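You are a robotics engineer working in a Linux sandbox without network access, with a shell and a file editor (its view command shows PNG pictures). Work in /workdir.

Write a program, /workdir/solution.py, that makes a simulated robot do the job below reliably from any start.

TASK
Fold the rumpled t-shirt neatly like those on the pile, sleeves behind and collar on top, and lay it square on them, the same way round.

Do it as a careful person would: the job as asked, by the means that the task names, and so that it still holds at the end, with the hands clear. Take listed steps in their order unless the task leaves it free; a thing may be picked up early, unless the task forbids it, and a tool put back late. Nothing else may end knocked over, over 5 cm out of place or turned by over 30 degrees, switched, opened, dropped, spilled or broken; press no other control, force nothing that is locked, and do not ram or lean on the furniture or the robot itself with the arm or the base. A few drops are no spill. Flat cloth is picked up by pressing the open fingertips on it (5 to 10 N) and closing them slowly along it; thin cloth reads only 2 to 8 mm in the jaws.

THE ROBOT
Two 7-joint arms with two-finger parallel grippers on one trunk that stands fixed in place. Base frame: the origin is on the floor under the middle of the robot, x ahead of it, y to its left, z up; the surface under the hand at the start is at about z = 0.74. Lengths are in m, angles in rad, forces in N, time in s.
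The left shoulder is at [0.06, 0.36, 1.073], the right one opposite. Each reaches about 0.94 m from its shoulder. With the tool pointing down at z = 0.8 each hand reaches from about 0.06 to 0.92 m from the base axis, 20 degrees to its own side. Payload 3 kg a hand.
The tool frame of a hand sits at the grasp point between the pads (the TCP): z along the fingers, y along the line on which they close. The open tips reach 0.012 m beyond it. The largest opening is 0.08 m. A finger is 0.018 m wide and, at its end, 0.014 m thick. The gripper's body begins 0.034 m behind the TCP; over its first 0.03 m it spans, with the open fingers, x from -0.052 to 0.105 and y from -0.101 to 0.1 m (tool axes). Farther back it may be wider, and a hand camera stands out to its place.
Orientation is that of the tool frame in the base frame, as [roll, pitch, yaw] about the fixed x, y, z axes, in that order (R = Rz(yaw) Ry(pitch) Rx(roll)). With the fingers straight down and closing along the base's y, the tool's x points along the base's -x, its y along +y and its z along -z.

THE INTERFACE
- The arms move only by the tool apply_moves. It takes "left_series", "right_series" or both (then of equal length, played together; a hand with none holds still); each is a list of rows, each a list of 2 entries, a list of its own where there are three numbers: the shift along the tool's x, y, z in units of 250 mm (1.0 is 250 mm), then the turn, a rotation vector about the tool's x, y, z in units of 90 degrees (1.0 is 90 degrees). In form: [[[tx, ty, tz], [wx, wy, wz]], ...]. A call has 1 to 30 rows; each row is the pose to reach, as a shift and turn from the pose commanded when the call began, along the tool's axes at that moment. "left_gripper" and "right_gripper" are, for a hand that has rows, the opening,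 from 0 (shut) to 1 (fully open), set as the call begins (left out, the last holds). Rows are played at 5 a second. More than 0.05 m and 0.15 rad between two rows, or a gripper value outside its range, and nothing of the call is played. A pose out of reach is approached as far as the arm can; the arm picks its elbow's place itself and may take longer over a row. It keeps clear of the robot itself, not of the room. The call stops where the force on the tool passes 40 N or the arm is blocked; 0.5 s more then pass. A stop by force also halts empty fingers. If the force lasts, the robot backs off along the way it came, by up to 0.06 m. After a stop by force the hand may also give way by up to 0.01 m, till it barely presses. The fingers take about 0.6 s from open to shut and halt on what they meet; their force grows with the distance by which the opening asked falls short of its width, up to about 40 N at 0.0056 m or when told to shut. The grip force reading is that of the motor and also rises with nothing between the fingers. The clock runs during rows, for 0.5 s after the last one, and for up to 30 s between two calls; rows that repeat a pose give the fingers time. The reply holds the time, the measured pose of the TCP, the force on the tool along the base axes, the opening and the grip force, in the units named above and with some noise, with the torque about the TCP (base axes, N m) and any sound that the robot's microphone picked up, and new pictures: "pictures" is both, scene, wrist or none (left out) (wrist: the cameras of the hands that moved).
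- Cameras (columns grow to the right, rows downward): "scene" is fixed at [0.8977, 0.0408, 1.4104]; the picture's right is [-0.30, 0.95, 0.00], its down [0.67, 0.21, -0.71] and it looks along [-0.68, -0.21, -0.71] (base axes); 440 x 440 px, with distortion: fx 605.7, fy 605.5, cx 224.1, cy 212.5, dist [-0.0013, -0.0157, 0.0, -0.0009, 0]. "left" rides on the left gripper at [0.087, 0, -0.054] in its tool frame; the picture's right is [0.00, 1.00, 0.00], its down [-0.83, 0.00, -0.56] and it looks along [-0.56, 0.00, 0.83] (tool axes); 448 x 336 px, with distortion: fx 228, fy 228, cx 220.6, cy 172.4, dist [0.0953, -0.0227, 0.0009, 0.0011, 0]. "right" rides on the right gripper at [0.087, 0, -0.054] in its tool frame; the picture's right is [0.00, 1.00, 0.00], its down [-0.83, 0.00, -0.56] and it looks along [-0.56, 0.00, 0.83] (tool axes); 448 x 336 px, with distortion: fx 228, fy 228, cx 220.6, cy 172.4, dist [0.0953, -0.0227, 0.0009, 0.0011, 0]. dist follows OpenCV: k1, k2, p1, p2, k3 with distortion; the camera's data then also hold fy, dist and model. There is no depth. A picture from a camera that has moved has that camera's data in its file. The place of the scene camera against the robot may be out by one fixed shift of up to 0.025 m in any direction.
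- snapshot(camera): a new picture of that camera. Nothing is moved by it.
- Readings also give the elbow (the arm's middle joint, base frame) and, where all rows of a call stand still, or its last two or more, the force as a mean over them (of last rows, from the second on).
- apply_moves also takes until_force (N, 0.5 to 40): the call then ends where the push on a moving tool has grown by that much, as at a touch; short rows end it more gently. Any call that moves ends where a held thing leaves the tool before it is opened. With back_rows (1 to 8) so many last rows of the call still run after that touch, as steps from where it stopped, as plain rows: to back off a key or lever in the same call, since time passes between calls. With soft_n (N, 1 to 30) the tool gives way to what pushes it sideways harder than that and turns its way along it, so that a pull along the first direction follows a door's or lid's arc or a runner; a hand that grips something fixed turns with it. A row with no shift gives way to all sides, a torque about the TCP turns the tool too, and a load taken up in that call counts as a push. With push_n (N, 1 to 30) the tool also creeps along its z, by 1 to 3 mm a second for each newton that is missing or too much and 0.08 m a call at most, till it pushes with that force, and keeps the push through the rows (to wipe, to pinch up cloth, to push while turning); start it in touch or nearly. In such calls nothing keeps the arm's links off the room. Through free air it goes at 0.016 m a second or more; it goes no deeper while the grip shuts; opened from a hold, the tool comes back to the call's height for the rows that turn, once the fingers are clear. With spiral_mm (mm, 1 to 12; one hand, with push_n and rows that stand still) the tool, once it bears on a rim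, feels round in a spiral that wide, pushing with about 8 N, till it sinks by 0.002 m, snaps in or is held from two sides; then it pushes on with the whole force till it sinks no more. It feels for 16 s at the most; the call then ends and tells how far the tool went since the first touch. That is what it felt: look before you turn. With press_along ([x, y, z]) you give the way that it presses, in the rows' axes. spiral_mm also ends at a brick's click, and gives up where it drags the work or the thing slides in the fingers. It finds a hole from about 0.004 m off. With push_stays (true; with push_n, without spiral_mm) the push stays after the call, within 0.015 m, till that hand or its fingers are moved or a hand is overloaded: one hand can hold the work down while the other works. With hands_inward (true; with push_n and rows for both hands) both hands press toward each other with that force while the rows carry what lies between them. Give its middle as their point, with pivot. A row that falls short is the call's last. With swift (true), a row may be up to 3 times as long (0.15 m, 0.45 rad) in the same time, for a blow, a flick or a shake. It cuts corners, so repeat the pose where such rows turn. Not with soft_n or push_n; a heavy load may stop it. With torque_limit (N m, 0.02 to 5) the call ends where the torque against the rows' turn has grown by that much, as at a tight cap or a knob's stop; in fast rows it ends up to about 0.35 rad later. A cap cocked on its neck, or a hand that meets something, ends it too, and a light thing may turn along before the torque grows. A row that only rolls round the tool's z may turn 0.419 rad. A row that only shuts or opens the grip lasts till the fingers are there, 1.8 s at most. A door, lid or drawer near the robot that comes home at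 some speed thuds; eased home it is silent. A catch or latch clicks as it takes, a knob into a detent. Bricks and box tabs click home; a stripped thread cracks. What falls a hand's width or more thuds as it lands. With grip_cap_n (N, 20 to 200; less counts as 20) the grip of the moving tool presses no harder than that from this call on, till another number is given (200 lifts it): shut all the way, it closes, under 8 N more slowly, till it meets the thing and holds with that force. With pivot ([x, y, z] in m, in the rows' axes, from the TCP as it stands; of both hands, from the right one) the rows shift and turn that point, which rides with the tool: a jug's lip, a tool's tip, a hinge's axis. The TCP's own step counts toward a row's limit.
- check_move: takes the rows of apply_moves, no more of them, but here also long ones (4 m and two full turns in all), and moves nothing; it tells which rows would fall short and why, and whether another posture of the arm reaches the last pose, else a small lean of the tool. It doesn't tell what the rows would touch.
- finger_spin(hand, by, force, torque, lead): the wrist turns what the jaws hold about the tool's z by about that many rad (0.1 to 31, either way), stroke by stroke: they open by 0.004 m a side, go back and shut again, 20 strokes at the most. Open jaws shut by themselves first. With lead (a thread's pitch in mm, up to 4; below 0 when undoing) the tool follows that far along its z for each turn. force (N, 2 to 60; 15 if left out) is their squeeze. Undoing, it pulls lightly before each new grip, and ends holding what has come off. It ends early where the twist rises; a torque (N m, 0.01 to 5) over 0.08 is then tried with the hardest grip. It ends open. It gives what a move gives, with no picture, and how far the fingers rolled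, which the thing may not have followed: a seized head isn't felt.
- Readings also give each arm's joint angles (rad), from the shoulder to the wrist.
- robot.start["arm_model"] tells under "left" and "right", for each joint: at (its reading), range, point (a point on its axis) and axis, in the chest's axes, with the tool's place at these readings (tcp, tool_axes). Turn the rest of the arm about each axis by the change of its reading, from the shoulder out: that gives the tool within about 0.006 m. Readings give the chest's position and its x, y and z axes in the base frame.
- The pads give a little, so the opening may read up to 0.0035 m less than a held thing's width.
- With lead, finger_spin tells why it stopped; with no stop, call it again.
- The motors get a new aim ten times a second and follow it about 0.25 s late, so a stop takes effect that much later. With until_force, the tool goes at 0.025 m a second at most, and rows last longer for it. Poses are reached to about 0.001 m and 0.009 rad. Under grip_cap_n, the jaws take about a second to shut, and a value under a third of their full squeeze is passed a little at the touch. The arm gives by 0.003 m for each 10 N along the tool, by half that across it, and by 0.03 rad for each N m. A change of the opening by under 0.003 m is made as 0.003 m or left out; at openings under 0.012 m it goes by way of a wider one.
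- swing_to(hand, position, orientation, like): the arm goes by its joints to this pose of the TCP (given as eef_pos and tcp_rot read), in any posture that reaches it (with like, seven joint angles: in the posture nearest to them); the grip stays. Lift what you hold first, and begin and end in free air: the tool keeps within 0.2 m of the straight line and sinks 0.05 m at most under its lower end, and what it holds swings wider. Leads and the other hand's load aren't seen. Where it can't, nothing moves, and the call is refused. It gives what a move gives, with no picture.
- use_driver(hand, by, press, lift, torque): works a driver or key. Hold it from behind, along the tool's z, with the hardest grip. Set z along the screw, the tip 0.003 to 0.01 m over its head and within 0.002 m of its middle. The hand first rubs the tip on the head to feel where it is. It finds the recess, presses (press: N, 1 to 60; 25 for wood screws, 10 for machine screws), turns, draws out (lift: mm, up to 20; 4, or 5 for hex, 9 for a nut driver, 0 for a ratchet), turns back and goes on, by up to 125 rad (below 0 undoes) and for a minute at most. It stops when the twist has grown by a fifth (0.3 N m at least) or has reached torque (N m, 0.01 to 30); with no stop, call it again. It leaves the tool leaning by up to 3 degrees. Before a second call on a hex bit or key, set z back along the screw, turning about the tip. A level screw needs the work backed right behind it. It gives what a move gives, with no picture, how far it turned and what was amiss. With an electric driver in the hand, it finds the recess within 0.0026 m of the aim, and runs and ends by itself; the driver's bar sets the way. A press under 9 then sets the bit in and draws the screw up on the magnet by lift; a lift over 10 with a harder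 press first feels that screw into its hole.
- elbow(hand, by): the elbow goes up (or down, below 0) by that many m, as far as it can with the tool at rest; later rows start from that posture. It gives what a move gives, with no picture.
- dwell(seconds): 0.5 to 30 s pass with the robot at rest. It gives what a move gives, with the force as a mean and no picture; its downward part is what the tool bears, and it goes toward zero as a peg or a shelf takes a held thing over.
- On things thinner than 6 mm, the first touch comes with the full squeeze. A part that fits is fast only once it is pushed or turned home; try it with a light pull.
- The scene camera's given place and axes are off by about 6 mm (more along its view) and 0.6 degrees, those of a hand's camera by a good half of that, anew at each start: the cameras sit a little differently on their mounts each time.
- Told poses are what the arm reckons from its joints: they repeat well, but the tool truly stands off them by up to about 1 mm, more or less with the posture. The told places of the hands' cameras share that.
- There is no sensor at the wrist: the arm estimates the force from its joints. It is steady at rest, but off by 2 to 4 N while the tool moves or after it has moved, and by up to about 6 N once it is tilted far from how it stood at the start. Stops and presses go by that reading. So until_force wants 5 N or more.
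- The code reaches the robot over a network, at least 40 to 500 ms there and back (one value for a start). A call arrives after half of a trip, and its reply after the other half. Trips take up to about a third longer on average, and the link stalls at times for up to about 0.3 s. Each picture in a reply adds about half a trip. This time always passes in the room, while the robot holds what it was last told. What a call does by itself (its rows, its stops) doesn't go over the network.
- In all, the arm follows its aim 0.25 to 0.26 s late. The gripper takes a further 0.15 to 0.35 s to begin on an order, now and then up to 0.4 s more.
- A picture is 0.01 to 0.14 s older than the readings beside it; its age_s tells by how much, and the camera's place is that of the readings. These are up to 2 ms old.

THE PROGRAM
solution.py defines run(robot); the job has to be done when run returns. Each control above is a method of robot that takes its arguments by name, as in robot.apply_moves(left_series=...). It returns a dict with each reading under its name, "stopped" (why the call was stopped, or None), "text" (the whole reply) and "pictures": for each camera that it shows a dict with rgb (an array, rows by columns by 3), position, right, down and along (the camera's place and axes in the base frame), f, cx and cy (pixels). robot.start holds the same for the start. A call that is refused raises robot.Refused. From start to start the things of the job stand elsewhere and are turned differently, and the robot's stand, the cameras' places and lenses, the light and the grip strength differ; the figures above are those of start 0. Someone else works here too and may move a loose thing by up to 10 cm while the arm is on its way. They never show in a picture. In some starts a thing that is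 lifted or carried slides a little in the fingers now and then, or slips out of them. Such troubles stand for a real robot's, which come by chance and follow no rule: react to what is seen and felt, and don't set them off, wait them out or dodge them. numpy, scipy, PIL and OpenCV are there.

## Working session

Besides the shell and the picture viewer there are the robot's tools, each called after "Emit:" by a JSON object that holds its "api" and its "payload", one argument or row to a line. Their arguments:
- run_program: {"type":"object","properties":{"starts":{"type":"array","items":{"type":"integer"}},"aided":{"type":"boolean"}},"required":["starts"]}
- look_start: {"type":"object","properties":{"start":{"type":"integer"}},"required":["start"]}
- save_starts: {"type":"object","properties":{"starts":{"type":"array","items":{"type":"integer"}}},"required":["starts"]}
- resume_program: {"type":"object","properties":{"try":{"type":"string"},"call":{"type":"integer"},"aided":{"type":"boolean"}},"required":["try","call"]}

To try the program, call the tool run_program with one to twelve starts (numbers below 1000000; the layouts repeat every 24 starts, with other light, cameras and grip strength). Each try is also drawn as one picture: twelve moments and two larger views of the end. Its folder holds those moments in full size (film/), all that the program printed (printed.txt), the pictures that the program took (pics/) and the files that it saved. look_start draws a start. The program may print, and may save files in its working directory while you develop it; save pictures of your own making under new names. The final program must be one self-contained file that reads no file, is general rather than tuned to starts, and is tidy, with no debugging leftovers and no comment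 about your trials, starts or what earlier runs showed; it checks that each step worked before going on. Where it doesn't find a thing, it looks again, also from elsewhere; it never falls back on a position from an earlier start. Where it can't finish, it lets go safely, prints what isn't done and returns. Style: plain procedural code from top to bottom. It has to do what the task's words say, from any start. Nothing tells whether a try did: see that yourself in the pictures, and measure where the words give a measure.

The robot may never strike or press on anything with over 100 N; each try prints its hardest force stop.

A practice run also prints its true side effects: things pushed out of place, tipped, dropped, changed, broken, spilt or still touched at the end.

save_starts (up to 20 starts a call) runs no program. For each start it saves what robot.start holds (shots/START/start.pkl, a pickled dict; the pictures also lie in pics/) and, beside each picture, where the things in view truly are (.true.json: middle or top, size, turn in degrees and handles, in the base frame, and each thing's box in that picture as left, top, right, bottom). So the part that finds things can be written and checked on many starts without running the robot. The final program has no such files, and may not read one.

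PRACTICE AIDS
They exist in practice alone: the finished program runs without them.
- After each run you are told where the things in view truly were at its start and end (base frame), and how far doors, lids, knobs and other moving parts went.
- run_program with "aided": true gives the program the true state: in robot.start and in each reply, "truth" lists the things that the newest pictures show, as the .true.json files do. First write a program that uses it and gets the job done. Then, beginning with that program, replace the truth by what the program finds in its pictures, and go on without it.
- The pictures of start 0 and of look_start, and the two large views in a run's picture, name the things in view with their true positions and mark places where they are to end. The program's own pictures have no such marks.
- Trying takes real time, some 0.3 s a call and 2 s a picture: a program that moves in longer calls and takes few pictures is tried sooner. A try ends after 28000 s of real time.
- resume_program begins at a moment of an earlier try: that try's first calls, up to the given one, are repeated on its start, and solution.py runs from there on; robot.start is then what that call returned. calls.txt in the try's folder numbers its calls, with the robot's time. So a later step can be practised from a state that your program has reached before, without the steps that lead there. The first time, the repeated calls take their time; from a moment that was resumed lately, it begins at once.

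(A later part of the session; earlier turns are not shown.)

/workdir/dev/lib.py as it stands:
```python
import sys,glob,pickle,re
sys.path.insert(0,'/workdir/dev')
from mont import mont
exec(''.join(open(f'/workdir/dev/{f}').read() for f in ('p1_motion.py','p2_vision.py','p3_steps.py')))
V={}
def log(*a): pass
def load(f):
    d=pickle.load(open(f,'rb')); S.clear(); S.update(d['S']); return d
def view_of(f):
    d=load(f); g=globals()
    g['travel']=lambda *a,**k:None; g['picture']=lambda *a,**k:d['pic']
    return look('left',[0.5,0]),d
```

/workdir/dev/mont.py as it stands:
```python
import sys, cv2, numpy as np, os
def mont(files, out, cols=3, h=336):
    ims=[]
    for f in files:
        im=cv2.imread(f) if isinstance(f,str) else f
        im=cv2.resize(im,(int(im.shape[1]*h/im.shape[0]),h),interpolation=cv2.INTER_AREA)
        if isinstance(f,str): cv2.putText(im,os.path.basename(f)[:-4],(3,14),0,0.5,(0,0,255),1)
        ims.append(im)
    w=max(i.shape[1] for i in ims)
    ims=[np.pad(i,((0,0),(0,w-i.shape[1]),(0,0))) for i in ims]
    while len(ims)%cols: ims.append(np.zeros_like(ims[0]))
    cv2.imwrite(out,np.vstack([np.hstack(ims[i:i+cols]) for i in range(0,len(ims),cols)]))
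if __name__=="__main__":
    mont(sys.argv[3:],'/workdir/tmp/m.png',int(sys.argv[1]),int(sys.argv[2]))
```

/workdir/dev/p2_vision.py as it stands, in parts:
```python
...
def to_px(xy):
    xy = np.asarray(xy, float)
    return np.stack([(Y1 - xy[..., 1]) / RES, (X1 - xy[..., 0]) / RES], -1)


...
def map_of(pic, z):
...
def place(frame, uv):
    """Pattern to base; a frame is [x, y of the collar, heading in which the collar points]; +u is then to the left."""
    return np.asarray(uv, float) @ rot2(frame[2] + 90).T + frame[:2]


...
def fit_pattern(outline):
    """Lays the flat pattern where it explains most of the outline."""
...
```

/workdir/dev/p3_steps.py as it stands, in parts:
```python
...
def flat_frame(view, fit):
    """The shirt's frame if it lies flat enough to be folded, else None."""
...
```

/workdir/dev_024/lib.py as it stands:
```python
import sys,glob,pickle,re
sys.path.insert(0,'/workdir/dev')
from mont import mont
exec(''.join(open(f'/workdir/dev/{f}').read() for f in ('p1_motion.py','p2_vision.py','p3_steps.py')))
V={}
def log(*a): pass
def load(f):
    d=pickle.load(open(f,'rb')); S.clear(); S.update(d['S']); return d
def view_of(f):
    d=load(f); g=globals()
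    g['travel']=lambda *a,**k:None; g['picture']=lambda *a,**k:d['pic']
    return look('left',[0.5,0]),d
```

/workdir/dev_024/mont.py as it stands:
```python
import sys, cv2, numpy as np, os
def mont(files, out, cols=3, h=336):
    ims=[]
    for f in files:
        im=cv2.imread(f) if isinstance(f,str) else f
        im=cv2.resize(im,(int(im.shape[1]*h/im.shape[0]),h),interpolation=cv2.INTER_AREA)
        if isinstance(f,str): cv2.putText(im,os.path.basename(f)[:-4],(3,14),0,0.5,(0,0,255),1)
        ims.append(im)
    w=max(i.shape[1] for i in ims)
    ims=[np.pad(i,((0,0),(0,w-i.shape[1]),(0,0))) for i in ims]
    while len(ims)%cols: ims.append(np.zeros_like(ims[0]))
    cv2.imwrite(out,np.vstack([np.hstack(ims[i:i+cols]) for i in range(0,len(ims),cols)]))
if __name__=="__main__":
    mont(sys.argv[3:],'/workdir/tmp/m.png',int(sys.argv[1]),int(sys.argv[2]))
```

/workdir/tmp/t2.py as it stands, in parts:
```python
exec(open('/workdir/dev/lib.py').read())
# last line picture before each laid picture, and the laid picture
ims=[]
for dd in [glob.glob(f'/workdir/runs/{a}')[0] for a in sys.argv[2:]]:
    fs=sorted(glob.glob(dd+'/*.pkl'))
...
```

View /workdir/tmp/m.png

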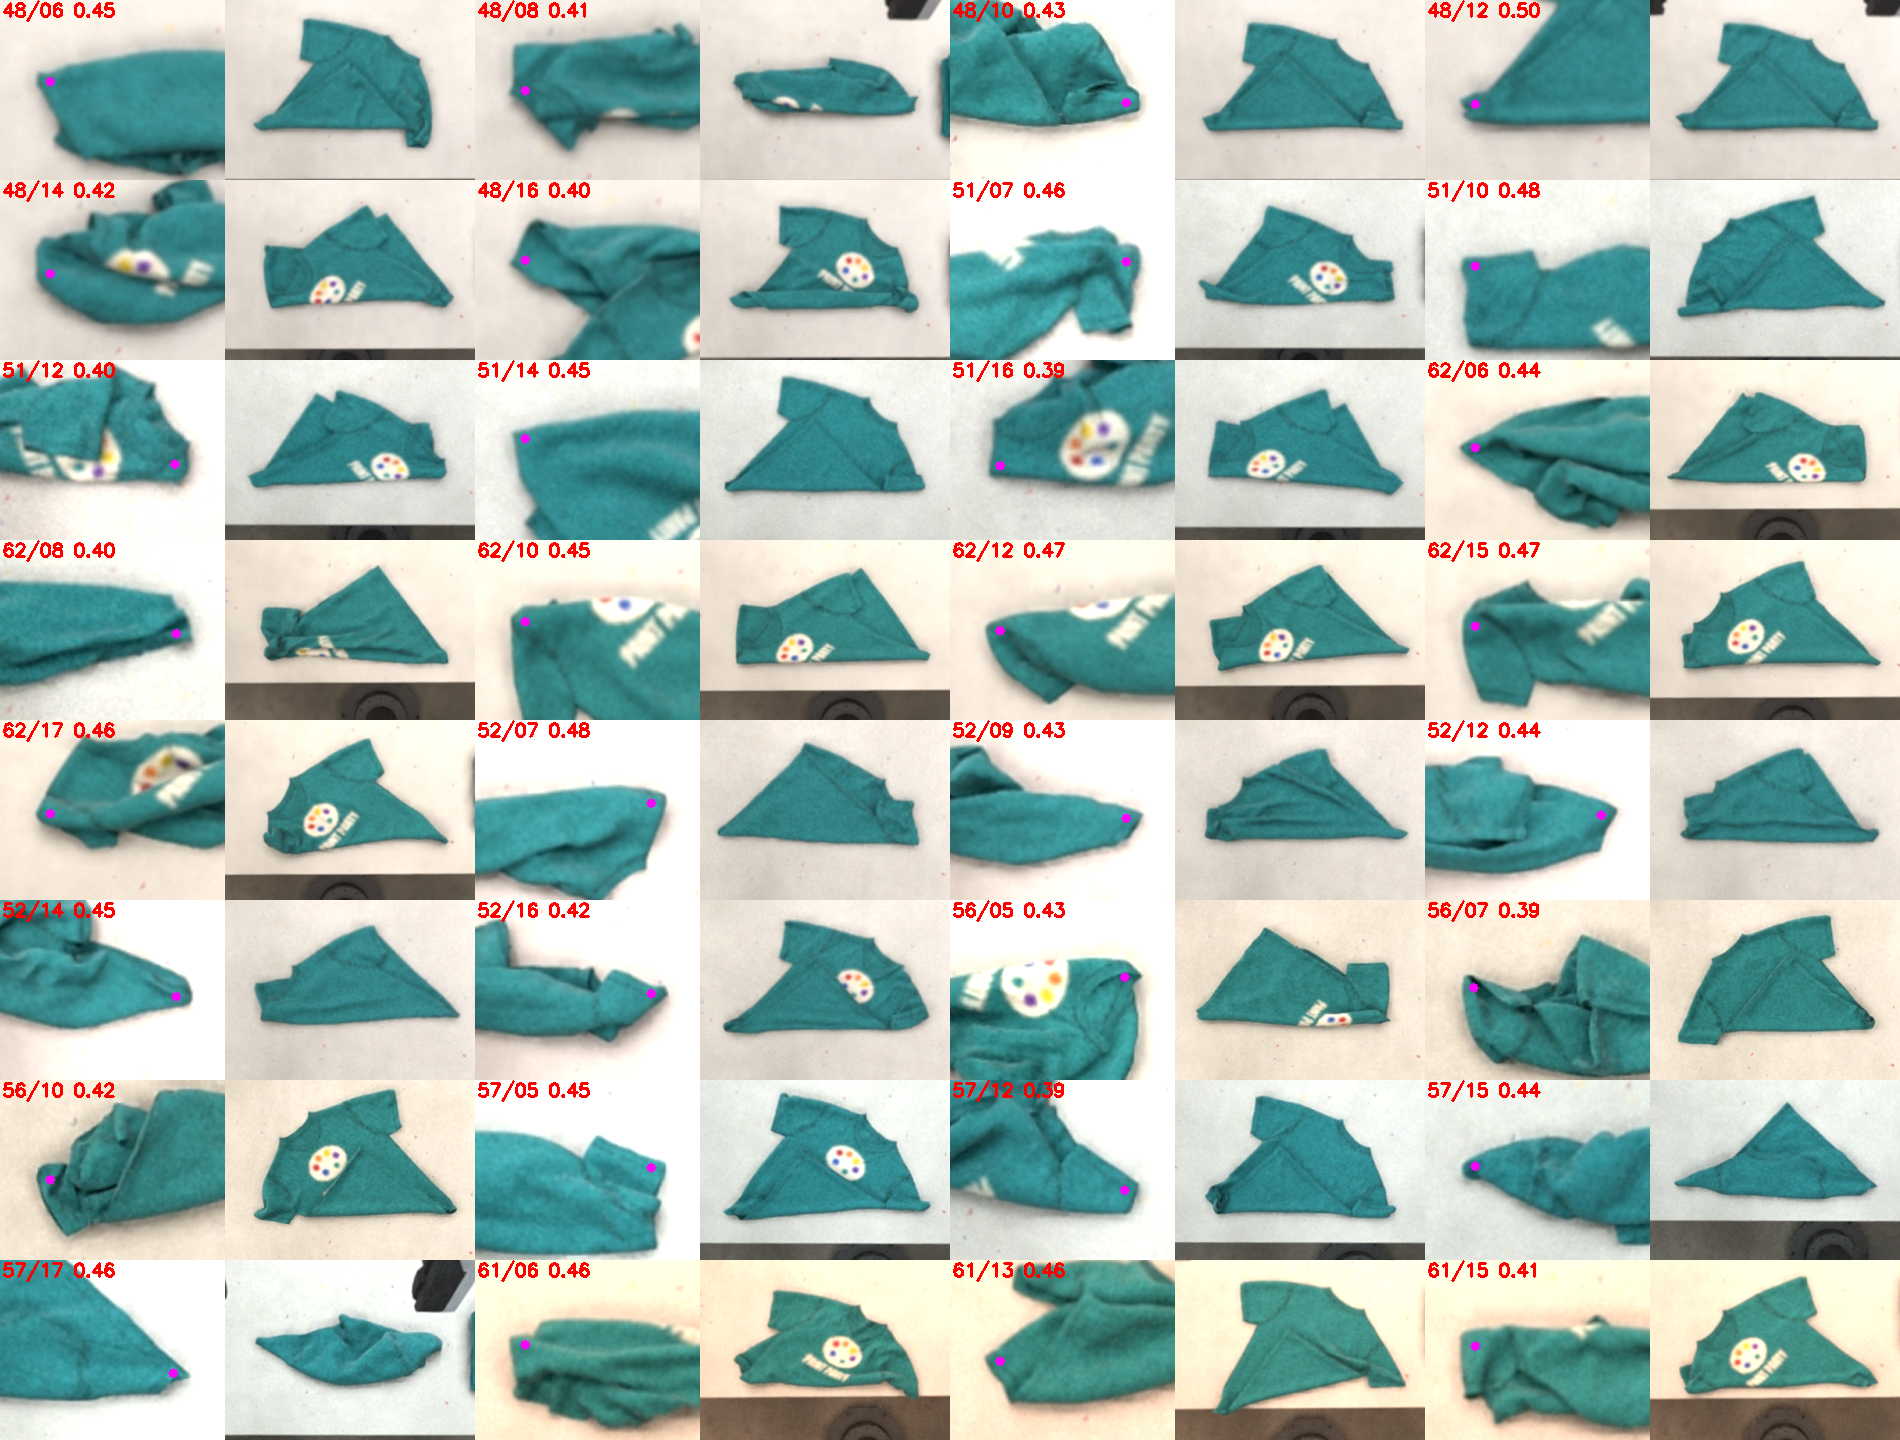

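```bash
cd /workdir && for s in 49 50 61 52 53 66 65 56 57; do echo "== $s"; awk '/== fold/{f=1} f' runs/024_start$s/log.txt | grep -E "pinch<tuck|press<pinch|^edge|pinch<lay_on" | grep -v swing | grep -v through | sed -E 's/ j\[[^]]*\]//g' | cut -c1-215 | head -12; done
```

```text
== 49
#69 press<pinch t=186.2/1911 | l [0.792, 0.058, 0.756] [-166, 2, -7] F[-1.5, -0.2, 3.8] w=0.0355 g=0.1 | r [0.442, -0.026, 0.754] [13, 0, 0] F[-3.2, 0.6, 8.8] w=0.036 g=0.2
#70 press<pinch t=188.2/1945 | l [0.792, 0.058, 0.756] [-166, 2, -7] F[-3.1, -0.5, 6.1] w=0.0355 g=0.1
#71 pinch<tuck t=193.0/2048 | l [0.792, 0.058, 0.756] [-166, 2, -7] F[-1.0, -0.5, 7.0] w=0.0035 g=20.9 | r [0.442, -0.025, 0.754] [13, 0, 0] F[-2.4, 1.2, 7.3] w=0.0035 g=21.6
edge [0.014, 0.015, 0.014, 0.014, 0.013, 0.013, 0.013, 0.012, 0.011, 0.011, 0.011, 0.014] [0.815, 0.12, 14.232]
#80 press<pinch t=219.8/2257 | l [0.752, 0.193, 0.755] [-164, 0, 0] F[-2.5, 0.4, 4.7] w=0.0362 g=0.1 | r [0.402, 0.097, 0.754] [15, 0, 0] F[-3.9, -1.0, 9.1] w=0.0355 g=0.0
#81 press<pinch t=221.9/2274 | l [0.753, 0.193, 0.755] [-164, 0, 0] F[-1.9, 0.3, 7.4] w=0.0362 g=0.0
#82 pinch<tuck t=227.9/2326 | l [0.753, 0.193, 0.755] [-164, 0, 0] F[-1.7, 1.0, 7.1] w=0.0035 g=23.3 | r [0.403, 0.097, 0.755] [15, 0, 0] F[-2.2, 0.6, 6.6] w=0.0083 g=3.3
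#83 pinch<tuck t=230.0/2344 | l [0.753, 0.193, 0.755] [-164, 0, 0] F[-0.9, 0.7, 5.5] w=0.0035 g=22.8 | r [0.403, 0.097, 0.755] [15, 0, 0] F[-1.8, 1.1, 4.7] w=0.008 g=3.0
#94 press<pinch t=259.6/2485 | l [0.582, 0.124, 0.761] [-76, -16, -4] F[-1.5, 0.7, 2.4] w=0.0595 g=0.1 | r [0.605, 0.043, 0.759] [104, 28, 7] F[-1.1, -0.6, 7.9] w=0.06 g=0.0
#95 press<pinch t=261.7/2506 | l [0.583, 0.124, 0.759] [-76, -16, -4] F[-4.2, 1.4, 6.4] w=0.0595 g=0.1
#96 pinch<lay_on_pile t=267.7/2585 | l [0.584, 0.122, 0.759] [-76, -16, -4] F[-1.1, 2.1, 6.5] w=0.0065 g=14.2 | r [0.604, 0.044, 0.759] [104, 28, 7] F[-0.3, 1.0, 8.6] w=0.0075 g=7.9
#97 pinch<lay_on_pile t=269.7/2612 | l [0.584, 0.122, 0.759] [-76, -16, -4] F[-1.0, 1.8, 6.6] w=0.0065 g=14.6 | r [0.604, 0.044, 0.759] [104, 28, 7] F[0.0, 1.6, 6.9] w=0.0075 g=8.1
== 50
#77 press<pinch t=187.8/1972 | l [0.788, 0.057, 0.756] [-166, 1, -6] F[-0.6, -0.6, 4.1] w=0.0362 g=0.1 | r [0.443, -0.029, 0.755] [14, 0, 0] F[-1.1, -1.9, 5.5] w=0.036 g=0.1
#78 press<pinch t=189.6/2003 | l [0.788, 0.057, 0.755] [-166, 1, -6] F[-2.0, -1.0, 7.0] w=0.0362 g=0.1
#79 pinch<tuck t=195.4/2131 | l [0.789, 0.057, 0.755] [-166, 1, -6] F[-0.3, -2.2, 7.0] w=0.008 g=3.6 | r [0.444, -0.028, 0.755] [14, 0, 0] F[0.8, -1.1, 7.1] w=0.0034 g=19.9
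#80 pinch<tuck t=197.2/2170 | l [0.789, 0.057, 0.756] [-166, 1, -6] F[-0.3, -0.6, 6.3] w=0.008 g=3.4 | r [0.444, -0.028, 0.755] [14, 0, 0] F[0.9, -1.2, 3.3] w=0.0032 g=20.4
edge [0.012, 0.011, 0.011, 0.012, 0.013, 0.014, 0.014, 0.013, 0.012, 0.011, 0.013, 0.013] [0.816, 0.117, 14.713]
#89 press<pinch t=223.9/2313 | l [0.753, 0.19, 0.754] [-165, 0, 0] F[-2.1, -0.7, 9.6] w=0.0356 g=0.1 | r [0.401, 0.095, 0.755] [15, 0, 0] F[-2.7, -3.4, 8.5] w=0.0364 g=0.1
#90 pinch<tuck t=229.7/2375 | l [0.754, 0.19, 0.755] [-165, 0, 0] F[-0.1, -0.6, 7.3] w=0.0036 g=20.1 | r [0.402, 0.096, 0.755] [15, 0, 0] F[-0.5, -1.9, 7.2] w=0.006 g=2.7
#91 pinch<tuck t=231.5/2398 | l [0.753, 0.19, 0.755] [-165, 0, 0] F[0.3, -0.6, 4.1] w=0.0036 g=20.2 | r [0.402, 0.096, 0.755] [15, 0, 0] F[-0.1, -0.4, 2.8] w=0.0056 g=2.3
#102 press<pinch t=259.3/2548 | l [0.583, 0.117, 0.758] [-76, -17, -4] F[-2.7, 0.7, 4.1] w=0.0596 g=0.0 | r [0.604, 0.036, 0.76] [104, 28, 7] F[0.7, -2.4, 5.0] w=0.06 g=0.1
#103 press<pinch t=261.1/2573 | l [0.583, 0.117, 0.758] [-76, -17, -4] F[-2.4, 0.2, 8.3] w=0.0596 g=0.0 | r [0.604, 0.036, 0.759] [104, 28, 7] F[-0.5, -3.1, 7.4] w=0.06 g=0.3
#104 pinch<lay_on_pile t=266.9/2663 | l [0.584, 0.117, 0.758] [-77, -17, -4] F[1.1, 0.0, 8.0] w=0.008 g=7.9 | r [0.604, 0.038, 0.759] [104, 28, 7] F[-0.1, -1.0, 7.0] w=0.0084 g=7.1
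#105 pinch<lay_on_pile t=268.7/2696 | l [0.584, 0.117, 0.758] [-76, -17, -4] F[1.0, -0.3, 6.2] w=0.008 g=8.2 | r [0.604, 0.038, 0.759] [104, 28, 7] F[0.0, -0.7, 7.1] w=0.0084 g=7.1
== 61
#66 press<pinch t=178.5/1877 | l [0.8, 0.057, 0.756] [-167, 2, -10] F[-1.3, -0.4, 5.8] w=0.0361 g=0.4 | r [0.464, -0.02, 0.754] [13, 0, 0] F[-1.3, -0.7, 6.2] w=0.0359 g=0.1
#67 pinch<tuck t=184.5/1994 | l [0.801, 0.057, 0.756] [-167, 2, -10] F[-0.9, -0.5, 7.7] w=0.0033 g=33.3 | r [0.465, -0.02, 0.755] [13, 0, -1] F[-0.3, -0.2, 6.9] w=0.0044 g=4.2
#68 pinch<tuck t=186.5/2035 | l [0.801, 0.057, 0.756] [-167, 2, -10] F[0.3, -1.3, 4.6] w=0.0033 g=33.0 | r [0.465, -0.02, 0.755] [13, 0, 0] F[1.1, 0.8, 4.4] w=0.0026 g=42.3
edge [0.014, 0.012, 0.012, 0.014, 0.014, 0.014, 0.013, 0.012, 0.012, 0.012, 0.012, 0.012] [0.825, 0.128, 13.88]
#77 press<pinch t=213.7/2262 | l [0.759, 0.202, 0.755] [-165, 0, 0] F[0.8, -0.4, 3.6] w=0.0365 g=0.0 | r [0.416, 0.112, 0.755] [15, 0, 0] F[0.5, 0.4, 7.3] w=0.0356 g=0.4
#78 press<pinch t=215.7/2278 | l [0.76, 0.202, 0.755] [-165, 0, 0] F[-0.6, -1.6, 7.8] w=0.0365 g=0.0
#79 pinch<tuck t=221.7/2339 | l [0.76, 0.202, 0.755] [-165, 0, -1] F[1.0, -0.5, 6.4] w=0.0033 g=27.5 | r [0.417, 0.112, 0.754] [15, 0, 0] F[-1.3, -0.6, 8.1] w=0.0042 g=6.5
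#80 pinch<tuck t=223.6/2358 | l [0.76, 0.202, 0.755] [-165, 0, 0] F[0.5, -1.8, 4.9] w=0.0033 g=28.0 | r [0.417, 0.112, 0.755] [15, 0, 0] F[0.4, 0.5, 4.0] w=0.0042 g=6.1
#92 press<pinch t=251.9/2499 | l [0.454, -0.018, 0.758] [-138, 0, 0] F[1.7, -0.9, 2.0] w=0.0451 g=0.0
#93 press<pinch t=253.9/2519 | l [0.455, -0.019, 0.756] [-138, 0, 0] F[0.2, -0.6, 6.1] w=0.0451 g=0.6
#102 press<pinch t=279.9/2818 | r [0.53, 0.028, 0.754] [69, 0, 0] F[-0.1, 0.7, 6.6] w=0.0447 g=0.2
#111 press<pinch t=304.8/3052 | l [0.556, 0.281, 0.755] [-90, 0, 0] F[0.6, -0.9, 1.8] w=0.0449 g=0.0
== 52
#166 press<pinch t=419.0/4078 | l [0.756, 0.137, 0.755] [-168, 0, 0] F[-0.4, -2.2, 6.9] w=0.036 g=0.1 | r [0.401, 0.061, 0.754] [12, 0, 0] F[-4.6, -4.2, 8.5] w=0.0362 g=0.0
#167 pinch<tuck t=424.9/4117 | l [0.756, 0.137, 0.755] [-168, 0, -1] F[0.3, -1.4, 7.3] w=0.0035 g=21.1 | r [0.402, 0.062, 0.754] [12, 0, 0] F[-2.2, 0.2, 6.1] w=0.0049 g=6.1
#168 pinch<tuck t=426.8/4131 | l [0.756, 0.137, 0.755] [-168, 0, -1] F[1.0, -1.6, 5.2] w=0.0035 g=20.7 | r [0.401, 0.062, 0.755] [12, 0, 0] F[-1.6, 0.7, 3.6] w=0.0049 g=5.9
edge [0.009, 0.009, 0.011, 0.015, 0.018, 0.018, 0.015, 0.011, 0.008, 0.007, 0.004, 0.003] [0.774, 0.206, 12.568]
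#177 press<pinch t=453.0/4212 | l [0.71, 0.282, 0.755] [-166, 0, 0] F[-1.2, -0.4, 7.0] w=0.0357 g=0.0 | r [0.359, 0.192, 0.754] [14, 0, 0] F[-3.6, -1.6, 7.2] w=0.036 g=0.0
#178 pinch<tuck t=456.5/4237 | l [0.711, 0.281, 0.755] [-166, 0, 0] F[-0.2, -1.0, 6.9] w=0.0038 g=17.5 | r [0.36, 0.192, 0.754] [14, 0, 0] F[-1.5, -1.8, 8.0] w=0.0029 g=21.2
#189 press<pinch t=483.7/4328 | r [0.566, 0.119, 0.759] [103, 28, 6] F[-3.0, 0.5, 8.1] w=0.06 g=0.3 | l [0.545, 0.209, 0.758] [-77, -16, -4] F[-2.2, -0.3, 9.5] w=0.0597 g=0.0
#190 pinch<lay_on_pile t=489.6/4378 | r [0.568, 0.121, 0.759] [103, 28, 6] F[-2.4, -2.4, 5.5] w=0.0067 g=13.0 | l [0.545, 0.21, 0.758] [-76, -16, -4] F[2.7, -5.3, 9.2] w=0.007 g=9.1
#191 pinch<lay_on_pile t=491.5/4394 | r [0.568, 0.121, 0.759] [103, 28, 6] F[-1.4, -1.4, 4.8] w=0.0067 g=12.5 | l [0.545, 0.211, 0.758] [-76, -16, -4] F[3.0, -4.9, 4.8] w=0.007 g=9.5
== 53
#86 press<pinch t=221.1/2521 | l [0.751, 0.066, 0.754] [-170, 0, 0] F[-4.5, 1.3, 7.6] w=0.036 g=0.1 | r [0.408, 0.007, 0.757] [10, 0, 0] F[0.8, -0.7, 2.8] w=0.0355 g=0.1
#87 press<pinch t=223.1/2539 | r [0.408, 0.007, 0.755] [10, 0, 0] F[0.8, -2.7, 8.1] w=0.0355 g=0.0
#88 pinch<tuck t=228.9/2591 | l [0.751, 0.066, 0.754] [-170, 0, 0] F[-3.6, 0.8, 7.0] w=0.0037 g=10.7 | r [0.408, 0.007, 0.755] [9, 0, 0] F[-1.1, -1.0, 6.7] w=0.0032 g=43.4
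#89 pinch<tuck t=230.8/2606 | l [0.751, 0.066, 0.754] [-170, 0, 0] F[-2.9, 1.0, 5.4] w=0.0037 g=11.1 | r [0.408, 0.007, 0.755] [9, 0, 0] F[-1.1, -1.0, 6.8] w=0.0032 g=43.4
edge [0.009, 0.006, 0.005, 0.006, 0.005, 0.006, 0.006, 0.006, 0.004, 0.002, 0.002, 0.003] [0.785, 0.133, 10.245]
#98 press<pinch t=256.1/2730 | l [0.724, 0.207, 0.755] [-168, 0, 0] F[-1.2, 0.4, 3.5] w=0.0357 g=0.1 | r [0.376, 0.134, 0.757] [11, 0, 0] F[0.1, -0.6, 3.2] w=0.0365 g=0.1
#99 press<pinch t=257.9/2749 | l [0.724, 0.207, 0.754] [-168, 0, 0] F[-3.3, 0.6, 7.3] w=0.0357 g=0.2 | r [0.376, 0.135, 0.755] [11, 0, 0] F[0.4, -1.9, 7.7] w=0.0355 g=0.1
#100 pinch<tuck t=263.8/2800 | l [0.724, 0.207, 0.754] [-168, 0, 0] F[-3.0, 0.3, 7.1] w=0.0032 g=38.6 | r [0.377, 0.135, 0.755] [12, 0, 0] F[0.2, -0.6, 7.2] w=0.0035 g=5.6
#101 pinch<tuck t=265.6/2816 | l [0.724, 0.207, 0.754] [-168, 0, 0] F[-2.0, 0.2, 4.9] w=0.0032 g=38.4 | r [0.376, 0.135, 0.755] [12, 0, 0] F[0.1, -0.7, 4.6] w=0.0035 g=6.6
#112 press<pinch t=291.3/2924 | r [0.573, 0.056, 0.764] [101, 28, 6] F[1.3, 0.1, 4.2] w=0.06 g=0.0 | l [0.554, 0.144, 0.764] [-79, -17, -3] F[-1.4, 0.0, 1.5] w=0.06 g=0.1
#113 press<pinch t=293.2/2942 | r [0.572, 0.058, 0.76] [101, 28, 5] F[0.8, 0.2, 6.6] w=0.06 g=0.1 | l [0.555, 0.143, 0.758] [-79, -17, -3] F[-1.7, 1.6, 4.6] w=0.06 g=0.1
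#114 press<pinch t=295.1/2962 | l [0.555, 0.143, 0.758] [-79, -17, -3] F[-0.2, 0.5, 6.7] w=0.06 g=0.0
== 66
#81 press<pinch t=199.8/1755 | l [0.85, 0.057, 0.757] [-165, 9, -34] F[-1.5, -2.2, 5.2] w=0.0359 g=0.1 | r [0.508, -0.035, 0.754] [15, 0, 0] F[-1.6, -1.7, 7.5] w=0.0365 g=0.1
#82 pinch<tuck t=205.6/1858 | l [0.852, 0.058, 0.757] [-164, 9, -34] F[-2.6, -2.6, 5.9] w=0.0032 g=23.7 | r [0.509, -0.035, 0.754] [15, 0, 0] F[0.4, 0.8, 7.1] w=0.0035 g=9.1
#83 pinch<tuck t=207.5/1900 | l [0.852, 0.058, 0.757] [-164, 9, -34] F[-2.7, -2.5, 6.0] w=0.0032 g=24.3 | r [0.508, -0.035, 0.754] [15, 0, 0] F[1.3, 1.0, 4.8] w=0.0035 g=9.1
edge [-0.001, -0.001, -0.002, -0.002, -0.004, -0.004, -0.005, -0.005, -0.006, -0.004, -0.004, -0.003] [0.871, 0.138, 15.983]
#92 press<pinch t=234.1/2137 | l [0.81, 0.204, 0.755] [-162, 0, 0] F[0.6, -0.7, 6.5] w=0.0359 g=0.1 | r [0.452, 0.094, 0.754] [17, 0, 0] F[-1.5, -2.2, 8.3] w=0.0359 g=0.0
#93 pinch<tuck t=235.7/2156 | l [0.81, 0.202, 0.754] [-163, 0, 0] F[0.6, -2.1, 6.8] w=0.003 g=35.2 | r [0.452, 0.094, 0.754] [17, 0, 0] F[0.1, -0.5, 6.8] w=0.0024 g=35.1
#104 press<pinch t=263.3/2274 | r [0.666, 0.043, 0.758] [106, 28, 8] F[-0.8, -1.8, 5.2] w=0.0597 g=0.0 | l [0.641, 0.124, 0.758] [-74, -16, -5] F[-2.3, 0.6, 7.7] w=0.0599 g=0.0
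#105 pinch<lay_on_pile t=269.2/2365 | r [0.666, 0.044, 0.758] [107, 28, 8] F[-2.9, -0.5, 7.8] w=0.007 g=16.3 | l [0.642, 0.123, 0.758] [-73, -16, -5] F[-0.5, -2.3, 7.8] w=0.0062 g=18.1
== 65
#148 press<pinch t=377.5/3675 | l [0.756, 0.019, 0.755] [-165, 0, -1] F[-1.2, 0.4, 3.6] w=0.0357 g=0.0 | r [0.415, -0.069, 0.755] [15, 0, 0] F[-0.3, -1.4, 6.9] w=0.0361 g=0.1
#149 press<pinch t=379.4/3686 | l [0.756, 0.018, 0.754] [-165, 0, -1] F[-3.1, 1.4, 9.2] w=0.0357 g=0.2
#150 pinch<tuck t=381.4/3699 | l [0.756, 0.018, 0.755] [-166, 0, -1] F[-0.5, 0.2, 5.5] w=0.0032 g=26.9 | r [0.415, -0.069, 0.756] [15, 0, 0] F[0.1, 1.4, 4.7] w=0.0034 g=25.6
edge [-0.003, -0.003, -0.003, -0.003, -0.003, -0.004, -0.006, -0.007, -0.008, -0.009, -0.009, -0.009] [0.782, 0.097, 15.36]
#159 press<pinch t=407.6/3799 | l [0.723, 0.165, 0.759] [-162, 0, 0] F[-0.7, -0.2, 3.2] w=0.0359 g=0.0 | r [0.382, 0.058, 0.755] [17, 0, 0] F[-1.1, -1.9, 7.7] w=0.0359 g=0.2
#160 press<pinch t=409.5/3812 | l [0.723, 0.165, 0.754] [-162, 0, 0] F[-2.6, 1.4, 7.1] w=0.0359 g=0.1
#161 pinch<tuck t=411.4/3826 | l [0.723, 0.165, 0.755] [-163, 0, 0] F[-1.3, 1.0, 5.6] w=0.0032 g=33.3 | r [0.382, 0.058, 0.755] [17, 0, 0] F[1.2, 1.5, 5.0] w=0.0025 g=12.8
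#172 press<pinch t=441.0/3939 | l [0.56, 0.076, 0.767] [-74, -16, -5] F[-2.8, 1.2, 3.1] w=0.0597 g=0.1 | r [0.587, -0.008, 0.761] [107, 28, 8] F[2.8, -1.7, 2.3] w=0.0599 g=0.0
#173 press<pinch t=443.0/3955 | l [0.56, 0.075, 0.762] [-74, -16, -5] F[-1.6, 1.0, 3.7] w=0.0597 g=0.1 | r [0.587, -0.007, 0.76] [107, 28, 8] F[3.0, -2.9, 6.3] w=0.06 g=0.1
#174 press<pinch t=444.9/3969 | l [0.561, 0.074, 0.758] [-74, -16, -5] F[-2.0, 0.8, 6.6] w=0.0597 g=0.0
#175 pinch<lay_on_pile t=450.8/4019 | l [0.561, 0.074, 0.758] [-73, -16, -5] F[-2.8, 0.6, 6.7] w=0.0046 g=11.2 | r [0.587, -0.006, 0.76] [107, 28, 8] F[-0.4, -0.4, 8.2] w=0.0067 g=24.0
#176 pinch<lay_on_pile t=452.7/4032 | l [0.561, 0.074, 0.758] [-73, -16, -5] F[-2.6, 0.3, 5.2] w=0.0046 g=10.5 | r [0.587, -0.006, 0.76] [107, 28, 8] F[0.3, 0.2, 5.4] w=0.0067 g=23.8
== 56
#115 press<pinch t=308.4/2773 | l [0.754, 0.051, 0.755] [-167, 0, 0] F[-3.0, 1.8, 8.9] w=0.0362 g=0.5 | r [0.412, -0.028, 0.755] [13, 0, 0] F[-2.0, -4.3, 7.9] w=0.0358 g=0.0
#116 pinch<tuck t=310.9/2794 | r [0.412, -0.027, 0.755] [13, 0, 0] F[1.4, -2.4, 7.5] w=0.0038 g=22.1
#117 pinch<tuck t=312.8/2811 | l [0.754, 0.051, 0.755] [-167, -1, 0] F[-0.1, 0.7, 4.9] w=0.007 g=2.8 | r [0.412, -0.027, 0.756] [13, 0, 0] F[1.0, -2.8, 5.1] w=0.0036 g=22.4
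edge [-0.001, -0.001, -0.001, -0.002, -0.004, -0.005, -0.006, -0.007, -0.008, -0.008, -0.007, -0.006] [0.78, 0.132, 14.18]
#126 press<pinch t=340.8/2929 | l [0.721, 0.205, 0.755] [-164, 0, -1] F[-3.2, 1.5, 8.1] w=0.0358 g=0.0 | r [0.371, 0.102, 0.756] [16, 0, 0] F[-0.6, -5.4, 5.8] w=0.0364 g=0.1
#127 pinch<tuck t=346.7/2979 | r [0.371, 0.103, 0.756] [16, 0, 0] F[-2.1, -3.3, 6.7] w=0.0072 g=3.9
#128 pinch<tuck t=348.7/3000 | l [0.722, 0.205, 0.755] [-163, 0, -1] F[1.2, 0.1, 5.6] w=0.0058 g=2.9 | r [0.371, 0.103, 0.756] [16, 0, 0] F[-0.4, -1.9, 4.1] w=0.007 g=3.0
#139 press<pinch t=377.5/3116 | r [0.579, 0.027, 0.761] [106, 28, 8] F[-0.7, -3.3, 3.7] w=0.05 g=0.0 | l [0.553, 0.119, 0.759] [-74, -16, -5] F[-2.4, 2.1, 4.7] w=0.0499 g=0.1
#140 press<pinch t=379.4/3135 | r [0.579, 0.027, 0.76] [106, 28, 8] F[-1.8, -4.2, 5.7] w=0.05 g=0.1 | l [0.553, 0.119, 0.759] [-74, -16, -5] F[-3.1, 3.6, 6.7] w=0.05 g=0.0
#141 pinch<lay_on_pile t=385.3/3207 | r [0.579, 0.028, 0.76] [106, 28, 8] F[-1.6, -1.8, 7.3] w=0.0047 g=25.6 | l [0.554, 0.118, 0.759] [-74, -16, -5] F[-1.1, 0.3, 6.9] w=0.005 g=5.2
#142 pinch<lay_on_pile t=387.2/3227 | r [0.58, 0.028, 0.76] [106, 28, 8] F[-1.6, -2.0, 5.5] w=0.0047 g=26.1 | l [0.554, 0.118, 0.759] [-74, -16, -5] F[-1.2, -0.6, 5.7] w=0.005 g=5.9
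== 57
#58 press<pinch t=147.7/1457 | l [0.75, 0.16, 0.755] [-169, 0, 0] F[0.3, -0.1, 7.3] w=0.0361 g=0.5 | r [0.392, 0.091, 0.755] [11, 0, 0] F[-1.6, -2.0, 7.2] w=0.0363 g=0.1
#59 pinch<tuck t=151.6/1490 | l [0.75, 0.16, 0.755] [-169, 0, 0] F[0.1, 1.2, 7.7] w=0.0035 g=26.1 | r [0.392, 0.091, 0.755] [11, 1, 0] F[-0.4, -0.6, 6.8] w=0.0036 g=17.3
edge [-0.0, 0.0, 0.001, 0.001, 0.001, 0.001, 0.001, 0.001, -0.0, -0.002, -0.004, -0.005] [0.771, 0.234, 12.049]
#68 press<pinch t=177.5/1608 | l [0.709, 0.309, 0.755] [-166, 0, 0] F[0.1, 0.9, 7.2] w=0.0356 g=0.1 | r [0.352, 0.222, 0.755] [14, 0, 0] F[-1.4, -1.7, 6.4] w=0.0357 g=0.6
#69 pinch<tuck t=183.3/1663 | l [0.709, 0.309, 0.755] [-167, 0, 0] F[1.2, 0.8, 7.1] w=0.0066 g=4.4 | r [0.353, 0.223, 0.755] [14, 0, 0] F[0.1, 1.5, 5.7] w=0.0036 g=21.5
#70 pinch<tuck t=185.2/1678 | l [0.709, 0.309, 0.755] [-167, 0, 0] F[1.6, 0.9, 5.4] w=0.0064 g=3.6 | r [0.353, 0.223, 0.755] [14, 0, 0] F[0.7, 0.2, 4.1] w=0.0036 g=20.9
#81 press<pinch t=212.2/1851 | r [0.564, 0.136, 0.759] [102, 29, 6] F[-3.2, 0.4, 10.5] w=0.05 g=0.0 | l [0.543, 0.236, 0.758] [-77, -17, -4] F[-1.1, -0.2, 8.4] w=0.0501 g=0.0
#82 pinch<lay_on_pile t=215.0/1941 | r [0.566, 0.138, 0.759] [102, 28, 5] F[-2.8, -1.6, 6.9] w=0.0053 g=27.1 | l [0.542, 0.238, 0.759] [-77, -16, -4] F[0.8, -1.2, 6.7] w=0.0062 g=19.7
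#90 press<pinch t=233.1/2080 | l [0.408, 0.083, 0.757] [-157, 0, 0] F[0.6, 0.9, 6.1] w=0.0452 g=0.6
#99 press<pinch t=258.9/2362 | r [0.457, 0.103, 0.756] [92, 0, 0] F[-1.9, -1.3, 7.6] w=0.0452 g=0.2
#110 press<pinch t=285.4/2536 | l [0.66, 0.292, 0.754] [-21, 0, 0] F[-0.5, -0.9, 7.1] w=0.0449 g=0.1
#118 press<pinch t=305.0/2755 | r [0.508, 0.147, 0.755] [69, 0, 0] F[-1.9, -2.7, 7.4] w=0.0447 g=0.2
```

```bash
cd /workdir && cat > tmp/t3.py <<'EOF'
exec(open('/workdir/dev/lib.py').read())
ims=[]
for dd in [glob.glob(f'/workdir/runs/{a}')[0] for a in sys.argv[2:]]:
    fs=sorted(glob.glob(dd+'/*.pkl'))
    i=[k for k,f in enumerate(fs) if 'side' in f][0]
    row=[]
    for k in fs[i-1:i+2]:
        v,d=view_of(k)
        top=map_of(d['pic'],0.744)[:,:,::-1].copy()
        top=np.clip(top*(215/np.median(top[top.sum(-1)>0])),0,255).astype(np.uint8)
        if k==fs[i-1]:
            fit=fit_pattern(v['outline']); fr=flat_frame(v,fit)
        for s in (-1,1): cv2.polylines(top,[to_px(place(fr,[[s*.082,-0.02],[s*.078,.45]])).astype(np.int32)],False,(0,0,255),1)
        uv=np.stack(np.meshgrid(np.arange(0.22,-0.22,-0.0014),np.arange(-0.03,0.46,0.0014)),-1)
        px=to_px(place(fr,uv)).astype(np.float32)
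        im=cv2.remap(top,px[...,0],px[...,1],cv2.INTER_LINEAR)
        cv2.putText(im,k.split('start')[1][:5],(2,16),0,0.6,(0,0,255),2)
        row.append(im)
    ims.append(np.hstack(row))
mont(ims,'/workdir/tmp/m.png',int(sys.argv[1]),350)
EOF
python3 tmp/t3.py 2 024_start49 024_start50 024_start61 024_start52 024_start53 024_start66 024_start65 024_start56
```

```text
(no output)
```

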